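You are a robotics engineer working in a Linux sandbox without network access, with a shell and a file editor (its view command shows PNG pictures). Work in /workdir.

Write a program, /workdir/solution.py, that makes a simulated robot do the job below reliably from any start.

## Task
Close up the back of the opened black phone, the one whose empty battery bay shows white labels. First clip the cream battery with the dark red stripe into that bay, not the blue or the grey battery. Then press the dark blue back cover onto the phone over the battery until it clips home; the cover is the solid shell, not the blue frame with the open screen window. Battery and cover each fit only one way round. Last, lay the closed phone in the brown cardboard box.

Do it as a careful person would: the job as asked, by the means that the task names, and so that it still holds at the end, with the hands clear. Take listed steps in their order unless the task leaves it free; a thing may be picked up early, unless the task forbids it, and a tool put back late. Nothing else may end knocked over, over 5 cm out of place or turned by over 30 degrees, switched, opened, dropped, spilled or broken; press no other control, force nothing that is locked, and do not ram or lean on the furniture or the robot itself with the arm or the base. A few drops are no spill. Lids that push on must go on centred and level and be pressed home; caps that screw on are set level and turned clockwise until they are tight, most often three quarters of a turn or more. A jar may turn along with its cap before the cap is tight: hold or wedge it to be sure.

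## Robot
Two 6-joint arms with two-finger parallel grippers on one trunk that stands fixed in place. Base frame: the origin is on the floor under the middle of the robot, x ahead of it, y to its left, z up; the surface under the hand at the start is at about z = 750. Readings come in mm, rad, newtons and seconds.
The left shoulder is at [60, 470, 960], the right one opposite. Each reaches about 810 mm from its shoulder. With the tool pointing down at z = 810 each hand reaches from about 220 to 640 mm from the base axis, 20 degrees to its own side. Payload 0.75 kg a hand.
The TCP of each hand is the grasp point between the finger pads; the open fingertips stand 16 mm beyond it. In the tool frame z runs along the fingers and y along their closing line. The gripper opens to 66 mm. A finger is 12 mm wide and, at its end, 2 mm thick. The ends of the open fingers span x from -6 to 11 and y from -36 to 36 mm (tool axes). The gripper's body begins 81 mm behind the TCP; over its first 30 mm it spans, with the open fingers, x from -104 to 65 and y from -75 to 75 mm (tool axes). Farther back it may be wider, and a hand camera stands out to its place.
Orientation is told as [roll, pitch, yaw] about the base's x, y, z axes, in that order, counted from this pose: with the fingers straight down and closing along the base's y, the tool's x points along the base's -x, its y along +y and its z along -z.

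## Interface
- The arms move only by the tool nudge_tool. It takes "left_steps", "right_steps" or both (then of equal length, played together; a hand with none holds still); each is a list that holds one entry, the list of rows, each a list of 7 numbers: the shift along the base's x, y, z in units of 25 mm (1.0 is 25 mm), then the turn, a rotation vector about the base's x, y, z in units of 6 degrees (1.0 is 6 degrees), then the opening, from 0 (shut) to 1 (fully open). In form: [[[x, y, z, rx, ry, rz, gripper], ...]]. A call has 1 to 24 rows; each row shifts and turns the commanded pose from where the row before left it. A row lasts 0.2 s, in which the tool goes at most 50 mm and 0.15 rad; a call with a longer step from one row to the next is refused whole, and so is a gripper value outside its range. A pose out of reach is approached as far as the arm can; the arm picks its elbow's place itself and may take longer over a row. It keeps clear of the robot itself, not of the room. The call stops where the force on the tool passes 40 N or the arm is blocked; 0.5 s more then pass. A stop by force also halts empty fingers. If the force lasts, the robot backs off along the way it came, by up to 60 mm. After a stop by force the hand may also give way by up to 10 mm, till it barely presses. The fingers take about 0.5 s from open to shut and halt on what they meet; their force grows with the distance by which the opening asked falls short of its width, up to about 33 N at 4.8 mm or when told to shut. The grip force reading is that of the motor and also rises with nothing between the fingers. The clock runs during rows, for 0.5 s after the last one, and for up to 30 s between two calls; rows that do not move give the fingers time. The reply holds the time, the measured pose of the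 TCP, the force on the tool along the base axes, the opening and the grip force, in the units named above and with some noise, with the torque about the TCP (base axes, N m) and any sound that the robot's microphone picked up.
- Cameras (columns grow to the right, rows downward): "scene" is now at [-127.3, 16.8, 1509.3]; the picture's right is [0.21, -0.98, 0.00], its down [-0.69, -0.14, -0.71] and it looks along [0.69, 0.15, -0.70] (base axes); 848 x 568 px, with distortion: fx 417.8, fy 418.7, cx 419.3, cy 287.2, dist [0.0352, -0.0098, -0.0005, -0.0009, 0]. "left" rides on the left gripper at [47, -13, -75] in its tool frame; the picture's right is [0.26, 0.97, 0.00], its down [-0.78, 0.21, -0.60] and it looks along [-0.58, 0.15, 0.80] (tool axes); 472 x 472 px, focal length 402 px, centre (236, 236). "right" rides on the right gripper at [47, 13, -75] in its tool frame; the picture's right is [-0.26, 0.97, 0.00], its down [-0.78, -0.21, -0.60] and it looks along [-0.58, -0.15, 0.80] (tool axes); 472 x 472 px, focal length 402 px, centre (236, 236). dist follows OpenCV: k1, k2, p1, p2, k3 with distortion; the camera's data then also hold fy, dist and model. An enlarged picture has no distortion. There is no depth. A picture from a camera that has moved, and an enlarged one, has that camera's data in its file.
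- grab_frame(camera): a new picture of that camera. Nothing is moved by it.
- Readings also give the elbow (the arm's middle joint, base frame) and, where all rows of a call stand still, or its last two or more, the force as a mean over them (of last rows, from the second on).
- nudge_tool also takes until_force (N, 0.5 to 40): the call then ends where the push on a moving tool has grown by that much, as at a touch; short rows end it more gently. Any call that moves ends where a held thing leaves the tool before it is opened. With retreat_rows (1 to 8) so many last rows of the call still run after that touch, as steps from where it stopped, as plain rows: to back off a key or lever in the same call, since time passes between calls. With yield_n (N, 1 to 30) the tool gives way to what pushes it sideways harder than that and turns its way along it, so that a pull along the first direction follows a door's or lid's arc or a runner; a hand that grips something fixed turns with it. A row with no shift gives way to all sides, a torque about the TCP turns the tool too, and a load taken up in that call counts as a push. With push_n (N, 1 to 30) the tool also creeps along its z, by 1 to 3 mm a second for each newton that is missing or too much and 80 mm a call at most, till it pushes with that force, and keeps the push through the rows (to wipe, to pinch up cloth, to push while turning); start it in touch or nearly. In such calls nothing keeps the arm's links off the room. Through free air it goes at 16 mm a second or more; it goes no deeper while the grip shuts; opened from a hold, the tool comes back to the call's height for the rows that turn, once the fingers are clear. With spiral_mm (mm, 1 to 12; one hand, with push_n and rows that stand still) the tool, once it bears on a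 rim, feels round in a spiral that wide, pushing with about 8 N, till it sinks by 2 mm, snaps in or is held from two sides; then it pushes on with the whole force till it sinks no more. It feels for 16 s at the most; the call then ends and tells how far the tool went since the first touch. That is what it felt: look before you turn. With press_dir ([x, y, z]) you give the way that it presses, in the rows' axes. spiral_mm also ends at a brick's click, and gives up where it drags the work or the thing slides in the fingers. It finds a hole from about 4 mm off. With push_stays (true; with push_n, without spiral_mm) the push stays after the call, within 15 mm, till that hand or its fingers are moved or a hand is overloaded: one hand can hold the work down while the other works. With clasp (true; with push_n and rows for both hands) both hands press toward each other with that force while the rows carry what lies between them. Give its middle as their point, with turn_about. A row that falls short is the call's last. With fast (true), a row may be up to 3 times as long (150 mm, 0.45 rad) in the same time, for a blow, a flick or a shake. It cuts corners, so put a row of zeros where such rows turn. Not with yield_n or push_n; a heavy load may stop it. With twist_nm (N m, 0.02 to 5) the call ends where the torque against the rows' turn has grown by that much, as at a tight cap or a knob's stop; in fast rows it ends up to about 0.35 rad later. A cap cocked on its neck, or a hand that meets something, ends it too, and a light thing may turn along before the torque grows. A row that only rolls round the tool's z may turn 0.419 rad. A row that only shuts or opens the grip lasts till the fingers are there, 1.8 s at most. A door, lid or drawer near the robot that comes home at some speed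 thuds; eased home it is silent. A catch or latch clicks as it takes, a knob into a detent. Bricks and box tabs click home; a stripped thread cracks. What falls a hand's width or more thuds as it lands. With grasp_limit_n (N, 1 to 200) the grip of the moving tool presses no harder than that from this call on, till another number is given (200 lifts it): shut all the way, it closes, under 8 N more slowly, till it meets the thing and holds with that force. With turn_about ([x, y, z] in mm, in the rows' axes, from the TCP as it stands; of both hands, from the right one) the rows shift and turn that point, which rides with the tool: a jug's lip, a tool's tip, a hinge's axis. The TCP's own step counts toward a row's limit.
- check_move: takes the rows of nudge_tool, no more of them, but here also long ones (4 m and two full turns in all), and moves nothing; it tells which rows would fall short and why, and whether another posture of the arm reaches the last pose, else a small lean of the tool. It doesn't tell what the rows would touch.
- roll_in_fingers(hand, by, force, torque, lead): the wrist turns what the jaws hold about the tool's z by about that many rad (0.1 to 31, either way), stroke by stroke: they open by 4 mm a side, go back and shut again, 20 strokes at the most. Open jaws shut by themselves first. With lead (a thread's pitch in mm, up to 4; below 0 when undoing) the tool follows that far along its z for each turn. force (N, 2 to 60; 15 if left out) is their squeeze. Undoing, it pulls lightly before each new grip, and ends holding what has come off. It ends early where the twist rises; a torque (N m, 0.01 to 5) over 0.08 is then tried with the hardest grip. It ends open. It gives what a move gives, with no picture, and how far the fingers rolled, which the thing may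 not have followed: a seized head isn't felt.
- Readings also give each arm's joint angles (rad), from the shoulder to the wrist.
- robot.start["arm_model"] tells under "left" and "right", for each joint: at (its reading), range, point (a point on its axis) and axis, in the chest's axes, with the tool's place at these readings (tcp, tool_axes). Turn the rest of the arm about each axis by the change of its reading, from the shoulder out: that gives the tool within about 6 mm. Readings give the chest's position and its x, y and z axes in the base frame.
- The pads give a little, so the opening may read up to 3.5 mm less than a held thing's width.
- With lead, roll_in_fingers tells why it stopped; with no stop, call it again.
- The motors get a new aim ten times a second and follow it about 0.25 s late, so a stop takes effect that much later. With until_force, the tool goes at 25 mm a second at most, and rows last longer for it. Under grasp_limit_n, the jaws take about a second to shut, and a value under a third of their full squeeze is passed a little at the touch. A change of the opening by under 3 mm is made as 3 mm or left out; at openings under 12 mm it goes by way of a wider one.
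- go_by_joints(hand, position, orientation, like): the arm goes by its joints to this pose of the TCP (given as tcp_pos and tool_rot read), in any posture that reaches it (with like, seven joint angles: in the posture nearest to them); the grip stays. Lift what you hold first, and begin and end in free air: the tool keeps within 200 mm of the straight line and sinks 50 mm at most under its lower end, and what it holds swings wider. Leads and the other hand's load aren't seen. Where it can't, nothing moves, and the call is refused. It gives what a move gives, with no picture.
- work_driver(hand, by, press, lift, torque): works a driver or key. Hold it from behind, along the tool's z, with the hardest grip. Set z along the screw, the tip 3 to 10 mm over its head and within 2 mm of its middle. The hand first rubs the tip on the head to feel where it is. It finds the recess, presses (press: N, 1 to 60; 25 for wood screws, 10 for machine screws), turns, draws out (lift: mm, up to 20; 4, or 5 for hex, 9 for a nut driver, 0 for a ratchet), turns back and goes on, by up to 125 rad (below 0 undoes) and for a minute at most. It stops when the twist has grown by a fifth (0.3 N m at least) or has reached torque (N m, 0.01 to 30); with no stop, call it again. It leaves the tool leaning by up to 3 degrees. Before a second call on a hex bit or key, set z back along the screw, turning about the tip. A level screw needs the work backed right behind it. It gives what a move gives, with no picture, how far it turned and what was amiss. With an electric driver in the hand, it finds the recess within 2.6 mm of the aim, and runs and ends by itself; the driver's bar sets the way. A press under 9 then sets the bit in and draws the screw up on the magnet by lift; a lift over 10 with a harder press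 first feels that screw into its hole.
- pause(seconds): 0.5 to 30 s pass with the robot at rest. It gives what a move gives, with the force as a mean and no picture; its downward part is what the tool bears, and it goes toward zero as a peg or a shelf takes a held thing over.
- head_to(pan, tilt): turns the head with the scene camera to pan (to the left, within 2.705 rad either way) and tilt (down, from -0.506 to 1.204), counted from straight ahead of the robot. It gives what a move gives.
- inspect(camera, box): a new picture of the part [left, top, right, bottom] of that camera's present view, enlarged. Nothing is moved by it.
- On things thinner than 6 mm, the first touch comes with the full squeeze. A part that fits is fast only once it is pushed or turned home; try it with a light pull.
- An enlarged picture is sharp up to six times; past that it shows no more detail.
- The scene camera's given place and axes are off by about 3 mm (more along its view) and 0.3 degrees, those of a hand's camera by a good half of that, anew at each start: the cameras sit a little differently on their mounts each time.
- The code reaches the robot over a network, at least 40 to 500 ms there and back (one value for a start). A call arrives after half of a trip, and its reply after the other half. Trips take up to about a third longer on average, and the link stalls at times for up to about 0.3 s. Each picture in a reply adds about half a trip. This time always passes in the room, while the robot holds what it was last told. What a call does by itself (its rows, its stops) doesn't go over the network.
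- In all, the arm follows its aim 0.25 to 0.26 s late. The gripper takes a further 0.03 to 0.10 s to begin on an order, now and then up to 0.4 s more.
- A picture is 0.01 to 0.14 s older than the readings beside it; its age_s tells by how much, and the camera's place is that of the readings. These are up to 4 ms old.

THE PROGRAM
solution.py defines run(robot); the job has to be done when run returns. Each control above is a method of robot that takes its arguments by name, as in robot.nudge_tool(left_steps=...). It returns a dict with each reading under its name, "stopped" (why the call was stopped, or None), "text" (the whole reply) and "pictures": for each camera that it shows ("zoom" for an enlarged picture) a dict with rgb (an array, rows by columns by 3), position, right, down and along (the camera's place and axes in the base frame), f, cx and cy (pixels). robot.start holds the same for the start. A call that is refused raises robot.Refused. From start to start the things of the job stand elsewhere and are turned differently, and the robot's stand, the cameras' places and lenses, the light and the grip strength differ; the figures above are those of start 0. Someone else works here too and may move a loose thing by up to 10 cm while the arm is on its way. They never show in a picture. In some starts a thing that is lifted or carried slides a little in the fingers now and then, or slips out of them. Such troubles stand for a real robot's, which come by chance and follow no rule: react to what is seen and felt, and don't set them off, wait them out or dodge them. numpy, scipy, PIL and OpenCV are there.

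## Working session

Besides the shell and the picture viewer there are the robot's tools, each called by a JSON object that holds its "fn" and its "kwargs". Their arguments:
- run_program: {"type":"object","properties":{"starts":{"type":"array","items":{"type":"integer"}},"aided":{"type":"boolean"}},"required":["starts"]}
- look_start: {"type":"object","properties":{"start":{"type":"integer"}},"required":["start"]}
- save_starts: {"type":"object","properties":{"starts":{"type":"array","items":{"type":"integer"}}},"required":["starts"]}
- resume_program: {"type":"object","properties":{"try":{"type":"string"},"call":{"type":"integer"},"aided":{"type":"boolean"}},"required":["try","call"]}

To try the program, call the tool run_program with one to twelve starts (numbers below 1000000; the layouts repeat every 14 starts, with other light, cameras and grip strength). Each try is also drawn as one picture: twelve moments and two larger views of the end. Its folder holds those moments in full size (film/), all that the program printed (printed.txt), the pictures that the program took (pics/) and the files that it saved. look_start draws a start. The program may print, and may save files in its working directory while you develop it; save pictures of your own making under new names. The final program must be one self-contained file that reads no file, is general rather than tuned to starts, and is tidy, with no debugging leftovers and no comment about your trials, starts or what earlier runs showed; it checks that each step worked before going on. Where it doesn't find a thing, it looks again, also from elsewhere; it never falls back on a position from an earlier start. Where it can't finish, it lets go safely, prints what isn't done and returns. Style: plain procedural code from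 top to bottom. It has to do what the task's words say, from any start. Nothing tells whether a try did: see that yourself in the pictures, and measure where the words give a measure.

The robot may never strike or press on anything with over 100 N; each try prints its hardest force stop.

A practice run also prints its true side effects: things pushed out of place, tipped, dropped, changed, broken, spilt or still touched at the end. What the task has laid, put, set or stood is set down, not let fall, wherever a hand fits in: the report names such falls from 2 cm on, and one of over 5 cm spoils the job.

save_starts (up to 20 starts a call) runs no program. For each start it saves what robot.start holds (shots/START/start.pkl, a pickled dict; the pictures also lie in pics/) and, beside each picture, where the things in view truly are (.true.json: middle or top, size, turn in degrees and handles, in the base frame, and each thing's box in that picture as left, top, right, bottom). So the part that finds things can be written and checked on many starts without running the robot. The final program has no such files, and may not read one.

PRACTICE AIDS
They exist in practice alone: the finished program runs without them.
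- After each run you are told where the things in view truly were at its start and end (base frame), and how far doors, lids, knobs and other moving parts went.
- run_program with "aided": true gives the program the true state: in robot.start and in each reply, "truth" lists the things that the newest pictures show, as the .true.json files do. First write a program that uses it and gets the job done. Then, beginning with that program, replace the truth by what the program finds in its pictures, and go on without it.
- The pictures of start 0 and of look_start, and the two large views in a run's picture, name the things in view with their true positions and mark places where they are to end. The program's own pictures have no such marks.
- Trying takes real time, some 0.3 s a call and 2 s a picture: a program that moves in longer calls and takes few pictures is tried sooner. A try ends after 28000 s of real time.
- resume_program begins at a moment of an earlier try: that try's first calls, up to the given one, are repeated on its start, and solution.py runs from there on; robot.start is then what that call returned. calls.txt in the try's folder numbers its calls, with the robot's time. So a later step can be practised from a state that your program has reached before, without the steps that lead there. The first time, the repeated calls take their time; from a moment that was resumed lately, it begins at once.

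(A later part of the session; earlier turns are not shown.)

```bash
cd /workdir && ls && wc -l src/*.py && python3 sum.py 045 30 | cut -c1-220
```

```text
__pycache__
ba2.py
ba3.py
ba4.py
ba5.py
ba6.py
ba_finger.py
ba_finger2.py
ba_phone.py
build.sh
dev.py
edit.py
fric.py
fric2.py
kin.py
last.sh
lib.py
mains
mock.py
mont.py
mt.py
pics
runs
shots
shots.py
show.sh
solution.py
src
start0
sum.py
sum.sh
t_box.py
t_box2.py
t_col.py
t_cov.py
t_edge.py
t_fing.py
t_grip.py
t_lay.py
t_lean.py
t_reach.py
t_reh.py
t_reh2.py
t_reh3.py
t_res.py
t_stiff.py
t_survey.py
t_survey2.py
t_swing.py
t_swing2.py
t_tum.py
tmp
tv.py
vis.py
  275 src/a_motion.py
  258 src/b_vision.py
   76 src/c_room.py
  172 src/d_seeing.py
  320 src/e_handling.py
  298 src/f_job.py
   59 src/g_run.py
   13 src/z_run.py
 1471 total
== 045_start29 668 1862.5 s n reach: 0 troubles: 7 NOT DONE
! #81 FORCED SLIP
 TRUTH phone[295, 20, 756] y-91 t1 battery[351, -23, 753] y-43 t180 cover[400, 200, 781] y0 t0
! #174 the battery and the phone still lie awkwardly
Not done: clip the battery into the phone
== 045_start33 359 660.6 s nu reach: 0 troubles: 4 DONE
! #57 FORCED SLIP
 TRUTH phone[299, -14, 756] y-90 t1 cover[350, 100, 781] y0 t0 battery[298, -85, 760] y-61 t14
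! #75 the fingers missed the battery
 TRUTH phone[299, -13, 756] y-93 t1 cover[350, 100, 781] y0 t0 battery[274, -95, 759] y-69 t13
! #102 right STOP SLIP
 TRUTH phone[299, -13, 756] y-92 t1 cover[350, 100, 781] y0 t0 battery[269, -96, 758] y-68 t20
 SEAT battery [-0.1 -0.1 0.6] [-0.1 -3.4 0.7] true [-0 0 2] y1 t1
! #219 FORCED SLIP
 TRUTH phone[300, -9, 756] y-91 t1 cover[295, 116, 767] y-70 t33 battery[300, -31, 758] y-90 t1
 SEAT cover [-0.4 0] true [-0 -0 2] y-0 t1
 SEAT cover [1.4 -0] true [-0 0 2] y1 t1
 lies [-9.2 1.4 -52.4] [-1.1 -0.4 -85.3]
== 045_start35 659 1969.4 s n reach: 0 troubles: 7 NOT DONE
! #59 FORCED SLIP
 TRUTH phone[297, -3, 756] y-90 t1 cover[350, 150, 781] y0 t0 battery[324, -34, 762] y-121 t160
! #145 the battery and the phone still lie awkwardly
 TRUTH phone[297, -3, 756] y-90 t1 cover[350, 150, 781] y0 t0 battery[337, -25, 759] y-125 t167
! #230 the battery and the phone still lie awkwardly
 SEAT battery [-4.2 -0.1 5.1] [0.6 4.1 -0.4] true [-6 1 5] y-0 t7
! #648 the battery did not clip in
 TRUTH phone[303, 3, 756] y-89 t1 cover[350, 150, 781] y0 t0 battery[274, -195, 753] y-60 t0
Not done: clip the battery into the phone
== 045_start41 1197 1916.1 s  reach: 0 troubles: 7 NOT DONE
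! #169 the battery and the phone still lie awkwardly
 TRUTH phone[294, -9, 756] y-90 t1 cover[350, 200, 781] y0 t0 battery[348, -13, 753] y0 t0
! #334 the battery and the phone still lie awkwardly
 TRUTH phone[294, -10, 756] y-90 t1 cover[350, 200, 781] y0 t0 battery[351, -40, 753] y-4 t0
! #505 the battery and the phone still lie awkwardly
 TRUTH phone[297, -8, 756] y-90 t1 cover[350, 200, 781] y0 t0 battery[352, -39, 753] y-2 t0
! #679 the battery and the phone still lie awkwardly
 TRUTH phone[299, -9, 756] y-89 t1 cover[350, 200, 781] y0 t0 battery[352, -39, 753] y-2 t0
! #849 the battery and the phone still lie awkwardly
 TRUTH phone[296, -11, 756] y-90 t1 cover[350, 200, 781] y0 t0 battery[352, -39, 753] y-2 t0
! #1018 the battery and the phone still lie awkwardly
 TRUTH phone[293, -8, 756] y-90 t1 cover[350, 200, 781] y0 t0 battery[352, -39, 753] y-2 t0
! #1186 the battery and the phone still lie awkwardly
 TRUTH phone[295, -8, 756] y-90 t1 cover[350, 200, 781] y0 t0 battery[352, -39, 753] y-2 t0
Not done: clip the battery into the phone
```

```bash
cd /workdir && cat src/a_motion.py
```

```text
"""Close up a keypad phone: clip in its battery, press on its back cover, lay it in the box.

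Poses are 4x4 matrices in the base frame (mm). The head camera finds things, each hand's camera
measures them against its own fingers, and every step is looked at before the next one begins.
"""
import itertools

import cv2
import numpy as np
from numpy.linalg import inv, norm
from scipy import ndimage
from scipy.spatial.transform import Rotation

HANDS = ("left", "right")
SIDE = {"left": 1, "right": -1}
BENCH = 750.0
FULL_OPEN = 66.0
QUARTERS = (0, 90, 180, 270)
JOINTS = [0, 1, 3, 4, 5, 6]
DOWN = np.diag([-1.0, 1.0, -1.0, 1.0])
SLACK = np.array([0.8, 2.0, 3.0, 1.5, 3.0, 2.0]) / 1000   # a joint is not turned back for less than this (rad)
GIVE = np.array([0, 5.4, 3.8, 0, 0, 0]) / 1e6             # rad per N mm of shoulder and elbow
SAGGED = np.array([0, 5, 8, 0, -3.5, 0]) / 1000           # how the commands lead the joints after a stop (rad)
STRETCHED = 0.9                                           # elbow angle (rad) under which the arm is nearly straight

world = {"snaps": 0, "bodies": {}}
arms = {hand: {} for hand in HANDS}


class Trouble(Exception):
    """A step went wrong; the text says how."""


# ---------------------------------------------------------------- geometry

def shift(x=0.0, y=0.0, z=0.0):
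    pose = np.eye(4)
    pose[:3, 3] = x, y, z
    return pose


def spin(vector):
    pose = np.eye(4)
    pose[:3, :3] = Rotation.from_rotvec(vector).as_matrix()
    return pose


def turn(x=0.0, y=0.0, z=0.0):
    return spin(np.radians([x, y, z]))


def rotvec(pose):
    return Rotation.from_matrix(pose[:3, :3]).as_rotvec()


def apply(pose, points):
    return np.asarray(points, float) @ pose[:3, :3].T + pose[:3, 3]


def placed(position, pose):
    """The orientation of pose at another position."""
    result = pose.copy()
    result[:3, 3] = position
    return result


def yaw_of(pose):
    return np.degrees(np.arctan2(pose[1, 0], pose[0, 0]))


def tilt_of(pose):
    return np.degrees(np.arccos(np.clip(pose[2, 2], -1, 1)))


def level(pose):
    return placed(pose[:3, 3], turn(z=yaw_of(pose)))


def gap_between(goal, pose):
    """Shift (mm) and rotation vector (rad) that lead from pose to goal."""
    return np.r_[goal[:3, 3] - pose[:3, 3], rotvec(goal @ inv(pose))]


# ---------------------------------------------------------------- arms

def call(name, **arguments):
    reply = getattr(world["robot"], name)(**arguments)
    if "left_tcp_pos" in reply:
        world["readings"] = reply
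    world["snaps"] += "snap" in str(reply.get("heard", ""))
    return reply


def other(hand):
    return HANDS[1 - HANDS.index(hand)]


def reading(hand, name):
    return np.array(world["readings"][f"{hand}_{name}"])


def read_pose(hand):
    pose = shift(*reading(hand, "tcp_pos"))
    pose[:3, :3] = Rotation.from_euler("xyz", reading(hand, "tool_rot")).as_matrix()
    return pose @ DOWN


def tool_pose(hand):
    """The tool's pose, with the error of the read orientation taken out."""
    pose = read_pose(hand)
    return placed(pose[:3, 3], arms[hand]["skew"] @ pose)


def forward(hand, angles):
    """The read pose of the tool at these joint angles, and its Jacobian."""
    model = world["robot"].start["arm_model"][hand]
    chain = shift(*world["robot"].start["chest position"])
    axes, points = [], []
    for joint, angle in zip(JOINTS, angles):
        axis, point = np.array(model["axis"][joint]), np.array(model["point"][joint])
        axes.append(chain[:3, :3] @ axis)
        points.append(apply(chain, point))
        chain = chain @ shift(*point) @ spin(axis * (angle - model["at"][joint])) @ shift(*-point)
    tool = shift(*model["tcp"])
    tool[:3, :3] = Rotation.from_matrix(np.transpose(model["tool_axes"])).as_matrix()
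    tool = chain @ tool
    return tool, np.vstack([np.cross(axes, tool[:3, 3] - points).T, np.transpose(axes)])


def solve(hand, pose, angles):
    """Joint angles near the given ones for a read pose, or None if it is out of reach."""
    angles = np.array(angles, float)
    for _ in range(40):
        tool, jacobian = forward(hand, angles)
        step = np.linalg.lstsq(jacobian, gap_between(pose, tool), rcond=None)[0]
        angles += step / max(1.0, abs(step).max() / 0.3)
        if abs(step).max() < 1e-5:
            return angles
    return None


def joints_now(hand):
    angles = reading(hand, "joint angles")[JOINTS]
    exact = solve(hand, read_pose(hand), angles)
    return angles if exact is None else exact


def joints_for(hand, goal):
    """Joint angles that bring the tool to goal, clear of the trunk and with some travel to spare, or None."""
    model = world["robot"].start["arm_model"][hand]
    pose = placed(goal[:3, 3], inv(arms[hand]["skew"]) @ goal)
    knuckles = apply(pose, list(itertools.product((-8, 8), (-33, 33), [-65])))
    angles = solve(hand, pose, np.array(model["at"])[JOINTS])
    if angles is None or knuckles[:, 0].min() < 208 - 0.3 * (goal[2, 3] - BENCH - 22):
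        return None
    angles = (angles + np.pi) % (2 * np.pi) - np.pi
    low, high = np.array(model["range"])[JOINTS].T
    inside = np.all(angles > low + 0.03) and np.all(angles < high - 0.03)
    return angles if inside and angles[2] > 0.4 and angles[4] > 0.2 else None


def reach(hand, goal):
    angles = joints_for(hand, goal)
    if angles is None:
        raise Trouble(f"the {hand} arm cannot reach {np.round(goal[:3, 3])}")
    return angles


def friction(hand, angles):
    """By how much each joint's command must lead the joint to keep it moving (rad)."""
    lever = abs(forward(hand, angles)[1][2, 1])
    return np.array([3.0, 2.8 + 0.0375 * lever, 8.0, 2.0, 3.5, 2.5]) / 1000


def send(hand, rows, **options):
    return call("nudge_tool", **{f"{hand}_steps": [[list(map(float, row)) for row in rows]]}, **options)


def still_rows(hand, count):
    return [[0.0] * 6 + [arms[hand]["opening"] / FULL_OPEN]] * count


def rows_between(hand, commands):
    """Rows that lead the commanded pose through these joint angles."""
    poses = [forward(hand, angles)[0] for angles in commands]
    rows = []
    for before, after in zip(poses, poses[1:]):
        step = gap_between(after, before)
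        pieces = int(np.ceil(max(norm(step[:3]) / 48, norm(step[3:]) / 0.145, 1)))
        rows += [[*step[:3] / 25 / pieces, *np.degrees(step[3:]) / 6 / pieces, arms[hand]["opening"] / FULL_OPEN]] * pieces
    return rows


def play(hand, rows):
    for index in range(0, len(rows), 24):
        stopped = send(hand, rows[index:index + 24])["stopped"]
        if stopped:
            arms[hand]["lead"] = SAGGED.copy()
            raise Trouble(f"the {hand} arm was stopped: {stopped}")


def way_to(hand, goal, pace):
    """Joint angles along the straight way to goal, about pace mm apart."""
    first, last = joints_now(hand), reach(hand, goal)
    origin = read_pose(hand)[:3, 3]
    swing = abs(last - first)[[0, 3, 4, 5]].sum()
    count = int(np.ceil(max(norm(goal[:3, 3] - origin) / pace, swing / min(0.13, 0.012 * pace), 2)))
    return [moved_to(hand, first + part * (last - first), origin + part * (goal[:3, 3] - origin))
            for part in np.arange(1, count + 1) / count]


def moved_to(hand, angles, position):
    """Joint angles that bring the tool to position, turned as it is at the given angles."""
    result = solve(hand, placed(position, forward(hand, angles)[0]), angles)
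    return angles if result is None else result


def in_turns(way):
    """The way, with shoulder and elbow taking turns where a nearly straight arm has them turn opposite ways.

    Their friction together would read as a force that stops the arm. The joint that lifts the hand goes first.
    """
    result = way[:1]
    for angles in way[1:]:
        step = angles - result[-1]
        if min(angles[2], result[-1][2]) > STRETCHED or step[1] * step[2] >= 0:
            result.append(angles)
            continue
        pieces = int(np.ceil(abs(step[2]) / 0.07))
        for _ in range(pieces):
            lifted, there = result[-1] + np.minimum(step, 0) * [0, 1, 1, 0, 0, 0] / pieces, result[-1] + step / pieces
            result += [lifted, lifted, there, there]
    return result


def follow(hand, way):
    """Go through a list of joint angles, leading every joint by its friction."""
    arm, first = arms[hand], joints_now(hand)
    width = friction(hand, way[-1])
    way, lead, dragged = in_turns([first] + way), arm["lead"], first
    commands = [first + lead]
    for previous, angles in zip(way, way[1:]):
        step = angles - dragged
        moving = abs(step) > np.where(step * lead > 0, 0.0006, SLACK)
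        lead = np.where(moving, np.sign(step) * width, np.clip(lead, -width, width))
        if angles[2] < STRETCHED and lead[1] * lead[2] < 0:
            # the joint that waits leans the same way as the one that moves, so that their frictions cancel in the reading
            leaning = np.sign(lead[1:3] @ moving[1:3]) * min(0.6, 3 * (STRETCHED - angles[2]))
            lead[1:3] = np.where(moving[1:3], lead[1:3], leaning * width[1:3])
            commands.append(previous + lead * [1, 0.5, 0.5, 1, 1, 1])
        dragged = np.where(moving, angles, dragged)
        commands.append(angles + lead)
    play(hand, rows_between(hand, commands) + still_rows(hand, 1))
    reached = joints_now(hand)
    arm["lead"] = np.where(abs(reached - first) > 0.012, lead, np.clip(way[-1] + lead - reached, -width, width))


def move(hand, goal, pace=22.0):
    follow(hand, way_to(hand, goal, pace))


def bear_down(hand, newtons):
    """Add about this much downward push. Only shoulder and elbow take part, so that the tip does not wander."""
    arm, first = arms[hand], joints_now(hand)
    push = -forward(hand, first)[1][2] * newtons * GIVE
    play(hand, rows_between(hand, [first + arm["lead"] + push * part for part in (0, 0.4, 0.8, 1)]) + still_rows(hand, 2))
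    arm["lead"] = arm["lead"] + push - (joints_now(hand) - first)
    return reading(hand, "contact_force")[2]


def ease_off(hand):
    """Take the push off, so that the hand stays where it is when the fingers open."""
    first = joints_now(hand)
    play(hand, rows_between(hand, [first + arms[hand]["lead"] * part for part in (1, 0.5, 0)]) + still_rows(hand, 1))
    arms[hand]["lead"] = first - joints_now(hand)
```

```bash
cd /workdir && cat src/b_vision.py src/c_room.py
```

```text
# ---------------------------------------------------------------- what things look like

# An edge's tint weighs red, green and blue so that the inner side of the edge comes out higher.
TINTS = np.array([[-1 / 3] * 3, [1 / 3] * 3, [0.5, 0.5, -1], [-0.8, -0.5, 1], [0.7, 0.5, -1.1],
                  [0, -1, 0], [0.8, 0, -0.8]])
DARK, LIGHT, CREAM, BLUE, WINDOW, RED, BROWN = range(7)
BAY = (-5.0, 49.0, -17.5, 17.5)


def rim(x0, x1, y0, y1, radius, z, gap=2.0):
    """Points round a rounded rectangle: a row holds a point, its outward normal and its tangent."""
    corners = np.array([(x1 - radius, y1 - radius), (x0 + radius, y1 - radius),
                        (x0 + radius, y0 + radius), (x1 - radius, y0 + radius)])
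    rows = []
    for index, (first, last) in enumerate(zip(corners, np.roll(corners, -1, axis=0))):
        side = np.pi / 2 * (index + 1)
        count = int(round(norm(last - first) / gap))
        spots = [(first, side - np.pi / 12 * step) for step in (5, 3, 1) if radius]
        spots += [(first + (step + 1) / (count + 1) * (last - first), side) for step in range(count)]
        for spot, angle in spots:
            cos, sin = np.cos(angle), np.sin(angle)
            rows.append([spot[0] + radius * cos, spot[1] + radius * sin, z, cos, sin, 0, -sin, cos, 0])
    return np.array(rows)


def stroke(first, last, normal):
    """Rows like those of rim for a straight edge."""
    way = np.subtract(last, first)
    return np.array([[*(first + part * way), *normal, *way / norm(way)] for part in np.linspace(0.1, 0.9, 12)])


def facing(edge, x=None, but_x=None):
    """The part of a rim whose normal has (x) or has not (but_x) this x component."""
    return edge[abs(edge[:, 3] - x) < 0.5] if x else edge[abs(edge[:, 3] - but_x) > 0.5]


def model_of(size, *edges):
    """Each edge is (part, when it shows, tint, rim). The origin is the middle of the top face."""
    rows = np.vstack([edge[3] for edge in edges])
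    part, shows, tint = (np.concatenate([[edge[field]] * len(edge[3]) for edge in edges]) for field in range(3))
    rows[:, 5] += (shows == "upper") * 1.0 - np.isin(shows, ("lower", "glossy wall"))
    return {"size": size, "points": rows[:, :3], "normals": rows[:, 3:6], "tangents": rows[:, 6:],
            "part": part, "shows": shows, "tint": tint}


PHONE_BODY = [("body", "upper", DARK, rim(-57, 57, -23.5, 23.5, 6.3, 0)),
              ("body", "glossy wall", DARK, rim(-57, 57, -23.5, 23.5, 6.3, -10))]
BATTERY_MARKS = [("stripe", "always", RED, rim(-23.22, 25.3, -15.56, -6.37, 0, 0)),
                 ("cap", "always", LIGHT, facing(rim(-24.13, 26.5, -16.9, 16.9, 0, 0), x=-1))]
BATTERY_FACES = [edge for outline, face, z in (("upper", "above", -0.4), ("lower", "below", -4.6)) for edge in (
    ("body", outline, CREAM, facing(rim(-24.1, 26.3, -16.8, 16.8, 0, z), but_x=-1)),
    ("cap", outline, DARK, facing(rim(-26.4, 26.3, -16.8, 16.8, 0, z, 3), x=-1)),
    ("cap", face, LIGHT, facing(rim(-24.1, 26.3, -16.8, 16.8, 0, z, 3), x=-1)))]
BATTERY_CORNERS = [(part, shows, tint, stroke((x, 16.8 * side, -1), (x, 16.8 * side, -4), (np.sign(x), side * out, 0))[::3])
                   for side in (-1, 1) for part, shows, tint, x, out in (
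                       ("body", "corner", CREAM, 26.3, 1), ("cap", "corner", DARK, -26.4, 1))]
COVER = [("body", "upper", BLUE, rim(-59.26, 59.26, -25.73, 25.73, 8.2, 0.45)),
         ("body", "lower", BLUE, rim(-59.13, 59.13, -25.6, 25.6, 8.1, -7.7)),
         *[("windows", shows, WINDOW, rim(*window, z)) for shows, z in (("front", 0), ("back", -0.65))
           for window in ((-52.93, -27.2, -19.78, 3.87, 5.3), (-52.91, -29.21, 12.52, 21.34, 3.2))]]
BATTERY_HOME = shift(22, 0, -0.2)
COVER_HOME = shift(0, 0, 1.5)
MODELS = {
    "phone": model_of(
        (114, 47, 10.5), *PHONE_BODY,
        ("bay", "bay wall", DARK, rim(*BAY, 0, 0)),
        ("label", "bay floor", LIGHT, rim(25.9, 46.1, -15.1, 15.1, 0, -5.7)),
        ("plates", "bay floor", LIGHT, rim(5, 22.1, 1.45, 15.05, 0, -5.7, 3)),
        ("plates", "bay floor", LIGHT, rim(5, 22.1, -15.05, -1.45, 0, -5.7, 3))),
    "plain phone": model_of((114, 47, 10.5), *PHONE_BODY),
    "loaded phone": model_of(
        (114, 47, 10.5), *PHONE_BODY,
        *[(part, shows, tint, rows + np.r_[BATTERY_HOME[:3, 3], np.zeros(6)]) for part, shows, tint, rows in BATTERY_MARKS],
        ("battery", "always", CREAM, facing(rim(-4.5, 48.5, -17, 17, 0, -0.4), but_x=-1))),
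    "battery": model_of(
        (53, 34, 5), *BATTERY_MARKS,
        ("body", "upper", CREAM, facing(rim(-26.5, 26.26, -16.83, 16.93, 0, -1.5), but_x=-1)),
        ("body", "lower", CREAM, facing(rim(-26.5, 26.26, -16.83, 16.93, 0, -3.9), but_x=-1))),
    "tumbled battery": model_of((53, 34, 5), *BATTERY_FACES, *BATTERY_CORNERS),
    "cover": model_of((119, 51.5, 7), *COVER),
    "closed phone": model_of((119, 51.5, 12), *COVER),
    "box": model_of(
        (200, 170, 60),
        ("body", "upper", BROWN, rim(-100, 100, -85, 85, 0, 0, 5)),
        ("body", "lower", BROWN, rim(-100, 100, -85, 85, 0, -60, 5))),
    "open fingers": model_of((12, 71, 0), *[edge for side in (-1, 1) for edge in (
        ("tips", "always", DARK, stroke((8.1, 33 * side, 16.4), (-1.67, 33 * side, 16.4), (0, -side, 1))),
        ("insides", "always", DARK, stroke((-1.67, 33 * side, 16.4), (-9.02, 35.1 * side, -3.6), (0, -side, 0))),
        ("outsides", "always", DARK, stroke((8.1, 35.5 * side, 16.4), (12, 44.6 * side, -3.6), (0, side, 0))))]),
}


def corners_of(size, margin=0.0):
    length, width, height = size
    return np.array([[x * (length / 2 + margin), y * (width / 2 + margin), z]
                     for x in (-1, 1) for y in (-1, 1) for z in (margin, -height)])


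def size_of(name):
    return np.array(MODELS[name]["size"], float)


def finger_corners(side, opening, margin=0.0):
    """Corners of a finger's last 60 mm, in the tool's frame."""
    inner = opening / 2 - margin
    return np.array([[x, side * y, z] for z, xs, ys in (
        (16.4 + margin, (-1.7 - margin, 8.1 + margin), (inner, inner + 2.5 + 2 * margin)),
        (-43.6, (-24 - margin, 20 + margin), (inner, inner + 30 + 2 * margin))) for x in xs for y in ys])


# ---------------------------------------------------------------- pictures

def camera_pose(picture):
    pose = shift(*picture["position"])
    pose[:3, :3] = Rotation.from_matrix(np.transpose([picture[axis] for axis in ("right", "down", "along")])).as_matrix()
    return pose


def view_of(picture, pose):
    rgb = picture["rgb"].astype(np.float32)
    return {"rgb": rgb, "pose": pose, "f": picture["f"], "centre": np.array([picture["cx"], picture["cy"]]),
            "hidden": np.zeros(rgb.shape[:2], np.uint8)}


def project(view, points):
    local = apply(inv(view["pose"]), points)
    return view["centre"] + view["f"] * local[..., :2] / np.maximum(local[..., 2:], 1.0)


def on_plane(view, points, height):
    """Where the lines of sight through the points meet the level plane at this height (x, y)."""
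    sight = view["pose"][:3, 3] - points
    return (points + sight * (height - points[:, 2:]) / sight[:, 2:])[:, :2]


def sample(image, pixels, outside=0):
    """The image's values at an array of pixel places that has two leading axes."""
    places = (pixels - 0.5).astype(np.float32)
    return cv2.remap(image, places[..., 0], places[..., 1], cv2.INTER_LINEAR,
                     borderMode=cv2.BORDER_CONSTANT, borderValue=(outside,) * 3)


def hide(view, corners):
    """Mark the part of the picture that the body with these corners covers."""
    cv2.fillConvexPoly(view["hidden"], cv2.convexHull(project(view, corners).astype(np.int32)), 255)


def showing(view, model, pose):
    """Which of the model's edge points can be seen, as far as the thing's own shape goes."""
    points, shows = model["points"], model["shows"]
    sight = apply(inv(pose), view["pose"][:3, 3]) - points
    shares = sight * model["normals"] / norm(sight, axis=1, keepdims=True)
    toward, above = shares[:, 0] + shares[:, 1], sight[:, 2] / norm(sight, axis=1)
    x, y, _ = (points - sight * points[:, 2:] / sight[:, 2:]).T
    through_bay = (x > BAY[0] + 0.7) & (x < BAY[1] - 0.7) & (abs(y) < BAY[3] - 0.7)
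    rules = {"upper": toward * above < 0, "lower": toward * np.sign(above) > 0.02, "corner": shares[:, 0] * shares[:, 1] < 0,
             "above": above > 0.15, "below": above < -0.15, "front": toward > 0.02, "back": toward < 0,
             "glossy wall": toward > 0.25, "bay wall": toward < -0.12, "bay floor": through_bay}
    return np.select([shows == rule for rule in rules], list(rules.values()), True)


def find_edges(view, points, tangents, normals, tints, scope):
    """Search scope mm to both sides of each edge point for a step in its tint.

    Gives the normals of the planes of sight through the steps, which points are in view, and which have a step.
    """
    pixels = project(view, points)
    along = project(view, points + 0.5 * tangents) - pixels
    along /= norm(along, axis=1, keepdims=True) + 1e-9
    across = along[:, ::-1] * [-1, 1]
    across *= np.sign(np.sum(across * (project(view, points + 0.5 * normals) - pixels), axis=1, keepdims=True))
    span = max(2.0, scope * view["f"] / np.median(norm(points - view["pose"][:3, 3], axis=1)))
    steps = np.arange(-span - 4, span + 4.01, 0.5)
    line = pixels[:, None] + steps[:, None] * across[:, None]
    colours = np.mean([sample(view["rgb"], line + side * along[:, None]) for side in range(-2, 3)], axis=0)
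    slopes = -2 * ndimage.gaussian_filter1d(colours, 1.6, axis=1, order=1)
    slope = np.einsum("nsc,nc->ns", slopes, TINTS[tints])
    slope = np.where(tints[:, None] == WINDOW, np.maximum(slope, abs(slopes.mean(axis=2)) / 2), slope)
    slope, steps = slope[:, 7:-7], steps[7:-7]
    peaks = (slope[:, 1:-1] > slope[:, :-2]) & (slope[:, 1:-1] >= slope[:, 2:])
    merit = np.where(peaks, slope[:, 1:-1], 0) * np.exp(-0.5 * (steps[1:-1] / span) ** 2)
    best = merit.argmax(axis=1) + 1
    before, peak, after = (slope[np.arange(len(points)), best + step] for step in (-1, 0, 1))
    offset = steps[best] + np.clip(0.25 * (before - after) / np.minimum(before - 2 * peak + after, -1e-6), -0.5, 0.5)
    rays = np.c_[(pixels + offset[:, None] * across - view["centre"]) / view["f"], np.ones(len(points))]
    planes = np.cross(rays, np.c_[along, np.zeros(len(points))]) @ view["pose"][:3, :3].T
    in_view = sample(view["hidden"], line[:, [0, len(line[0]) // 2, -1]], outside=255).max(axis=1) == 0
    return planes / (norm(planes, axis=1, keepdims=True) + 1e-9), in_view, in_view & (merit.max(axis=1) > 0) & (peak > 2.5)


def fit(view, name, guess, loose, scopes, start=None):
    """The pose that lays the model's edges on the picture's, and for each part in view the share that matches.

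    loose tells how far off the guess may be: mm along and degrees about the thing's own axes.
    """
    model, pose, eye = MODELS[name], guess if start is None else start, view["pose"][:3, 3]
    axes = np.kron(np.eye(2), guess[:3, :3])
    stiffness = axes / np.r_[loose[:3], np.radians(loose[3:])] ** 2 @ axes.T
    grain = norm(guess[:3, 3] - eye) / view["f"]
    for scope in scopes:
        planes, in_view, found = find_edges(view, apply(pose, model["points"]), model["tangents"] @ pose[:3, :3].T,
                                            model["normals"] @ pose[:3, :3].T, model["tint"], scope)
        in_view &= showing(view, model, pose)
        found &= in_view
        scale = max(scope / 3, 0.5 * grain)
        for _ in range(5):
            points = apply(pose, model["points"])
            misses = np.sum(planes * (points - eye), axis=1)
            weights = found / (scale ** 2 + misses ** 2) / 4
            jacobian = np.c_[planes, np.cross(points - pose[:3, 3], planes)]
            step = np.linalg.solve(jacobian.T * weights @ jacobian + stiffness,
                                   stiffness @ gap_between(guess, pose) - jacobian.T @ (weights * misses))
            pose = placed(pose[:3, 3] + step[:3], spin(step[3:]) @ pose)
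    matched = found & (abs(misses) < max(0.35, grain, scopes[-1] / 2))
    shares = {}
    for part in set(model["part"]):
        visible = in_view[model["part"] == part].sum()
        if part == "body" or visible >= 12:
            shares[part] = matched[model["part"] == part].sum() / max(20 if part == "body" else 1, visible)
    return pose, shares


def search(view, name, middle, half, yaws, grain, count=3, attitude=np.eye(4)):
    """Likely poses of a thing within half (x, y) of middle, turned from attitude by one of the yaws, the best first."""
    model = MODELS[name]
    border = int(np.ceil((norm(model["size"][:2]) / 2 + model["size"][2] * 1.2) / grain))
    inner = np.ceil(np.divide(half, grain)).astype(int)
    xs, ys = (middle[axis] + grain * np.arange(-inner[axis] - border, inner[axis] + border + 1) for axis in (0, 1))
    pixels = project(view, np.stack(np.broadcast_arrays(xs[:, None], ys, middle[2]), axis=-1))
    blur = 0.5 * grain * view["f"] / norm(middle - view["pose"][:3, 3])
    plane = cv2.GaussianBlur(sample(cv2.GaussianBlur(view["rgb"], (0, 0), blur), pixels), (0, 0), 0.7)
    clear = cv2.erode((sample(view["hidden"], pixels, outside=255) == 0).astype(np.uint8), np.ones((5, 5)))
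    responses = {}
    for tint in set(model["tint"]):
        dx, dy = np.gradient(plane @ TINTS[tint].astype(np.float32))
        for way in range(24):
            drop = -dx * np.cos(way * np.pi / 12) - dy * np.sin(way * np.pi / 12)
            response = np.clip(drop / (np.hypot(dx, dy) + 4), 0, 1) ** 3
            responses[tint, way] = cv2.dilate(np.where(clear, response, 0.15).astype(np.float32), np.ones((2, 2)))
    scores = np.zeros((len(yaws), *(2 * inner + 1)), np.float32)
    for score, yaw in zip(scores, yaws):
        pose = shift(*middle) @ turn(z=yaw) @ attitude
        seen = showing(view, model, pose)
        points, ahead, beside = (on_plane(view, apply(pose, (model["points"] + step)[seen]), middle[2])
                                 for step in (0, model["tangents"], model["normals"]))
        across = (ahead - points)[:, ::-1] * [-1, 1]
        across *= np.sign(np.sum(across * (beside - points), axis=1, keepdims=True))
        cells = np.rint((points - middle[:2]) / grain + 0.5)
        ways = np.rint(np.arctan2(across[:, 1], across[:, 0]) * 12 / np.pi).astype(int) % 24
        for (row, column), tint, way in zip(np.clip(cells.astype(int) + border, 0, 2 * border), model["tint"][seen], ways):
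            score += responses[tint, way][row:row + score.shape[0], column:column + score.shape[1]]
        score /= seen.sum()
    peaks = np.argwhere(scores == ndimage.maximum_filter(scores, (5, 9, 9), mode="nearest"))
    peaks = peaks[np.argsort(-scores[tuple(peaks.T)])[:count]]
    return [shift(xs[row + border], ys[column + border], middle[2]) @ turn(z=yaws[index]) @ attitude
            for index, row, column in peaks]


# ---------------------------------------------------------------- what stands where

TRUNK = (shift(0, 0, 860), np.array([400.0, 1200, 860]))


def remember(name, pose):
    """Keep a thing's place as a block (pose of its top, size); the box is kept as its four walls."""
    if name == "box":
        for side in (-1, 1):
            world["bodies"][f"box end {side}"] = (pose @ shift(x=97.5 * side), np.array([5.0, 170, 60]))
            world["bodies"][f"box side {side}"] = (pose @ shift(y=82.5 * side), np.array([200.0, 5, 60]))
    else:
        world["bodies"][name.split()[-1]] = (pose, size_of(name))


def remember_stand(name, pose):
    """A part that lies level well above the bench has something under it."""
    _, width, height = size_of(name)
    if lowest(name, pose) > BENCH + 20 and tilt_of(pose) < 4:
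        world["bodies"][f"{name} stand"] = (level(pose) @ shift(z=-height), np.array([58, width + 4, 45]))


def forget(name):
    world["bodies"].pop(name.split()[-1], None)


def bodies_but(*names):
    return [body for name, body in world["bodies"].items() if name not in names]


def lowest(name, pose):
    return apply(pose, corners_of(size_of(name)))[:, 2].min()


def bodies_round(name, pose):
    """All but the thing itself and the stand that it lies on."""
    own = name.split()[-1]
    return bodies_but(own, f"{own} stand") if lowest(name, pose) > BENCH + 20 else bodies_but(own)


def column(name):
    """The space over and under a thing, as a block."""
    pose, size = world["bodies"][name]
    return shift(z=100) @ level(pose), size + [0, 0, 200]


def clearance(points, bodies):
    """The least distance of the points (the last but one axis) from these blocks."""
    least = np.full(np.shape(points)[:-2], 1000.0)
    for pose, size in bodies:
        local = apply(inv(pose), points) + [0, 0, size[2] / 2]
        least = np.minimum(least, norm(np.maximum(abs(local) - size / 2, 0), axis=-1).min(axis=-1))
    return least


def outline(name):
    """Points round the lower edge of a thing."""
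    length, width, height = size_of(name)
    return rim(-length / 2, length / 2, -width / 2, width / 2, 3, -height, 9)[:, :3]


def gripper_points(opening):
    """Points on the fingers and under the rail, the block, the camera and the wrist, in the tool's frame."""
    points = [[x, side * (opening / 2 + thickness), 16.4 - up] for up in range(0, 80, 10) for side in (-1, 1)
              for x in (-1.7 - 0.37 * up, 3.2, 8.1 + 0.3 * up) for thickness in (0, 2.5 + 0.455 * up)]
    for x0, x1, y, z in ((-30, 30, 75, -81), (-104, -42, 27, -92), (42, 65, 26, -66), (-45, 45, 45, -190)):
        points += itertools.product(np.linspace(x0, x1, 6), np.linspace(-y, y, y // 5), [z])
    return np.array(points)


def overhang(tool):
    """How far the lower parts of the gripper reach out over the back of the bench, where tall things stand."""
    points = apply(tool, gripper_points(FULL_OPEN))
    return max(0.0, points[points[:, 2] < BENCH + 150, 0].max(initial=0) - 380)
```

```bash
cd /workdir && cat src/d_seeing.py
```

```text
# ---------------------------------------------------------------- finding things

FAR_OFF = [30, 30, 30, 6, 6, 10]
NEAR_BY = [10, 10, 8, 4, 4, 8]
ON_BENCH = [8, 8, 0.7, 0.4, 0.4, 6]
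STEADY = [4, 4, 2, 0.4, 0.4, 1.5]
KNOWN = [1.5, 1.5, 1.5, 0.5, 0.5, 0.7]
BY_SIDES = [6, 0.4, 4, 0.8, 8, 0.5]
BY_ENDS = [0.4, 6, 4, 8, 0.8, 0.5]
NEAR_AREA = (np.array([350.0, 20.0]), np.array([140.0, 250.0]))
FAR_AREA = (np.array([580.0, 0.0]), np.array([170.0, 250.0]))
SIDE_AREAS = [(np.array([400.0, 380.0 * side]), np.array([200.0, 150.0])) for side in (1, -1)]
TIPPED = [turn(), *(turn(x=angle) for angle in (15, -15, 30, -30)), *(turn(y=angle) for angle in (12, -12, 25, -25))]
TUMBLED = [*(turn(x=angle) for angle in (180, 90, 60, 120, 30, 150)), *(turn(y=angle) for angle in (90, -90, 60, -60, 35, -35))]
ATTITUDES = {"box": [turn()], "tumbled battery": TUMBLED, "cover": TIPPED + [turn(x=180), turn(x=55), turn(x=-55)]}


def merit_of(shares):
    return np.average(list(shares.values()), weights=[1 + (part == "body") for part in shares])


def head_view(corners):
    """An enlarged picture from the head camera that takes in these points."""
    pixels = project(world["head"], corners)
    limit = np.array(world["head"]["rgb"].shape[1::-1])
    box = np.r_[np.clip(pixels.min(axis=0), 0, limit - 20), np.clip(pixels.max(axis=0), 20, limit)]
    picture = call("inspect", camera="scene", box=[int(edge) for edge in box])["pictures"]["zoom"]
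    return view_of(picture, camera_pose(picture))


def area_view(area):
    """An enlarged picture of an area (middle, half size) of the bench."""
    middle, half = area
    return head_view([[*(middle + (half + 30) * [x, y]), z] for x in (-1, 1) for y in (-1, 1) for z in (BENCH, BENCH + 50)])


def hide_arm(view, hand):
    """Mark the part of a head camera's picture that the arm and its load cover."""
    tool, elbow = tool_pose(hand), reading(hand, "elbow")
    cube = 45 * np.array(list(itertools.product((-1, 1), repeat=3)))
    wrist = apply(tool, [0, 0, -200])
    hide(view, np.vstack([apply(tool, gripper_points(FULL_OPEN)), wrist + cube]))
    hide(view, np.vstack([wrist + cube, elbow + cube]))
    if arms[hand]["load"]:
        hide(view, apply(tool @ arms[hand]["held"], corners_of(size_of(arms[hand]["load"]), 6)))


def hide_box(view, name):
    """The view with the box's walls marked, unless it is the box that is sought."""
    for body, (pose, size) in world["bodies"].items():
        if body.startswith("box") and name != "box":
            hide(view, apply(pose, corners_of(size, 2)))
    return view


def hide_thing(view, name, pose):
    hide(view, apply(pose, corners_of(size_of(name), 1.0)))


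def hand_view(hand):
    """A picture from the hand's camera, placed by the corrected pose of the tool, with the fingers masked."""
    arm = arms[hand]
    picture = call("grab_frame", camera=hand)["pictures"][hand]
    tool = camera_pose(picture) @ inv(arm["given mount"])
    tool = placed(tool[:3, 3], arm["skew"] @ tool)
    view = view_of(picture, tool @ arm["mount"])
    view["tool"] = tool
    for side in (-1, 1):
        hide(view, apply(tool, finger_corners(side, reading(hand, "opening"), 0.8)))
    return view


def calibrate(hand):
    """Find where the camera really sits on the hand from how it sees the open fingers."""
    arm = arms[hand]
    view = view_of(call("grab_frame", camera=hand)["pictures"][hand], arm["given mount"])
    fits = [fit(view, "open fingers", shift(z=depth), [3, 3, 3, 0.05, 0.05, 0.05], (5, 4, 3, 2, 1.2, 0.8, 0.5))
            for depth in (0, -3, 3)]
    fingers, shares = max(fits, key=lambda entry: merit_of(entry[1]))
    arm["mount"] = inv(fingers) @ arm["given mount"]
    log("calibrated", hand, merit_of(shares))
    return merit_of(shares) > 0.85


def colour_at(view, pose, xs, ys, zs=(0, 0)):
    spots = apply(pose, [list(itertools.product(*(np.linspace(*span, 7) for span in (xs, ys, zs))))])
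    return np.median(sample(view["rgb"], project(view, spots))[0], axis=0) + 1


def has_colours(view, name, pose):
    """Tell the cream battery with its red stripe and the blue cover from things of like shape."""
    if name == "battery":
        cream, stripe = colour_at(view, pose, (-18, 24), (-4, 15)), colour_at(view, pose, (-20, 24), (-14, -8))
        return cream[0] >= cream[2] and stripe[0] - stripe[1] > 12 + abs(cream[0] - cream[1])
    if name == "tumbled battery":
        cream = colour_at(view, pose, (-18, 24), (-15, 15), (-4, -1))
        return 1.1 < cream[0] / cream[2] < 1.7 and cream[0] < 1.25 * cream[1] and cream[1] > 0.75 * np.median(view["rgb"])
    if name in ("cover", "closed phone"):
        shell = colour_at(view, pose, (-20, 50), (-20, 20))
        return shell[2] > 1.25 * shell[0]
    return True


def spot(view, name, area):
    """The pose of a thing that lies in the area, level or not, or None."""
    big = name == "box"
    middle = np.array([*area[0], BENCH + (60 if big else 22)])
    best, best_merit = None, 0.68
    for attitude in ATTITUDES.get(name, TIPPED):
        for guess in search(view, name, middle, area[1], np.arange(0, 360, 4), 4 if big else 2, 4, attitude):
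            pose, shares = fit(view, name, guess, [10, 10, 4, 3, 3, 10] if big else FAR_OFF,
                               (10, 6, 4, 3, 2) if big else (4, 3, 2, 1.2, 0.8, 0.8))
            if merit_of(shares) > best_merit and BENCH - 15 < pose[2, 3] < BENCH + 80 and has_colours(view, name, pose):
                best, best_merit = pose, merit_of(shares)
                note(view, name, pose, shares)
        if best_merit > 0.8:
            break
    return best


def locate(view, name, guess, loose, span):
    """The best fit of a thing in a hand's picture, from the guess, a search span mm round it, and shaken starts."""
    guesses = [guess]
    for rise in (0, -9, 9) if span else ():
        guesses += search(view, name, guess[:3, 3] + [0, 0, rise], (span, span), np.arange(-15, 16, 3), 1.5, 2,
                          placed([0, 0, 0], guess))
    fits = [(*fit(view, name, start, loose, (5, 4, 3, 2, 1.2, 0.8, 0.5)), start) for start in guesses]
    pose, shares, guess = max(fits, key=lambda entry: merit_of(entry[1]))
    sight = (pose[:3, 3] - view["pose"][:3, 3]) / norm(pose[:3, 3] - view["pose"][:3, 3])
    for shake in np.random.default_rng(0).normal(size=(24, 7)):
        if merit_of(shares) > 0.97:
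            break
        jolt = shake[:6] * np.minimum(loose, 3) / 2
        start = shift(*sight * shake[6] * min(loose[2], 3)) @ pose @ shift(*jolt[:3]) @ turn(*jolt[3:])
        other = fit(view, name, guess, loose, (2.5, 1.8, 1.2, 0.8, 0.5), start)
        if merit_of(other[1]) > merit_of(shares) + 0.02:
            pose, shares = other
    return pose, shares


def look(hand, name, guess, loose=NEAR_BY, span=0, held=None, least=0.6):
    """Where the hand's camera sees a thing, and the view; held is the name and grip of what blocks the view."""
    view = hand_view(hand)
    if held:
        hide_thing(view, held[0], view["tool"] @ held[1])
    pose, shares = locate(view, name, guess, loose, span)
    note(view, name, pose, shares, (guess, loose, span))
    if merit_of(shares) < least:
        raise Trouble(f"the {name} is not where the {hand} hand expects it")
    return pose, view


def note_phone(view, name, pose):
    """Bring the phone's place up to date from a view in which a part lies on or beside it."""
    hide_thing(view, name, pose)
    phone, shares = locate(view, "plain phone", world["bodies"]["phone"][0], [10, 10, 3, 1, 1, 8], 15)
    note(view, "plain phone", phone, shares)
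    if merit_of(shares) > 0.5:
        remember("phone", phone)


def model_for(name, pose):
    return "tumbled battery" if name == "battery" and tilt_of(pose) > 35 else name


def learn_skew(hand, view, seen, lying):
    """Correct the tool's orientation so that a thing seen in the view lies as it is known to; gives its new pose."""
    change = shift(*view["tool"][:3, 3]) @ placed([0, 0, 0], lying @ inv(seen)) @ shift(*-view["tool"][:3, 3])
    arms[hand]["skew"] = placed([0, 0, 0], change) @ arms[hand]["skew"]
    return change @ seen
```

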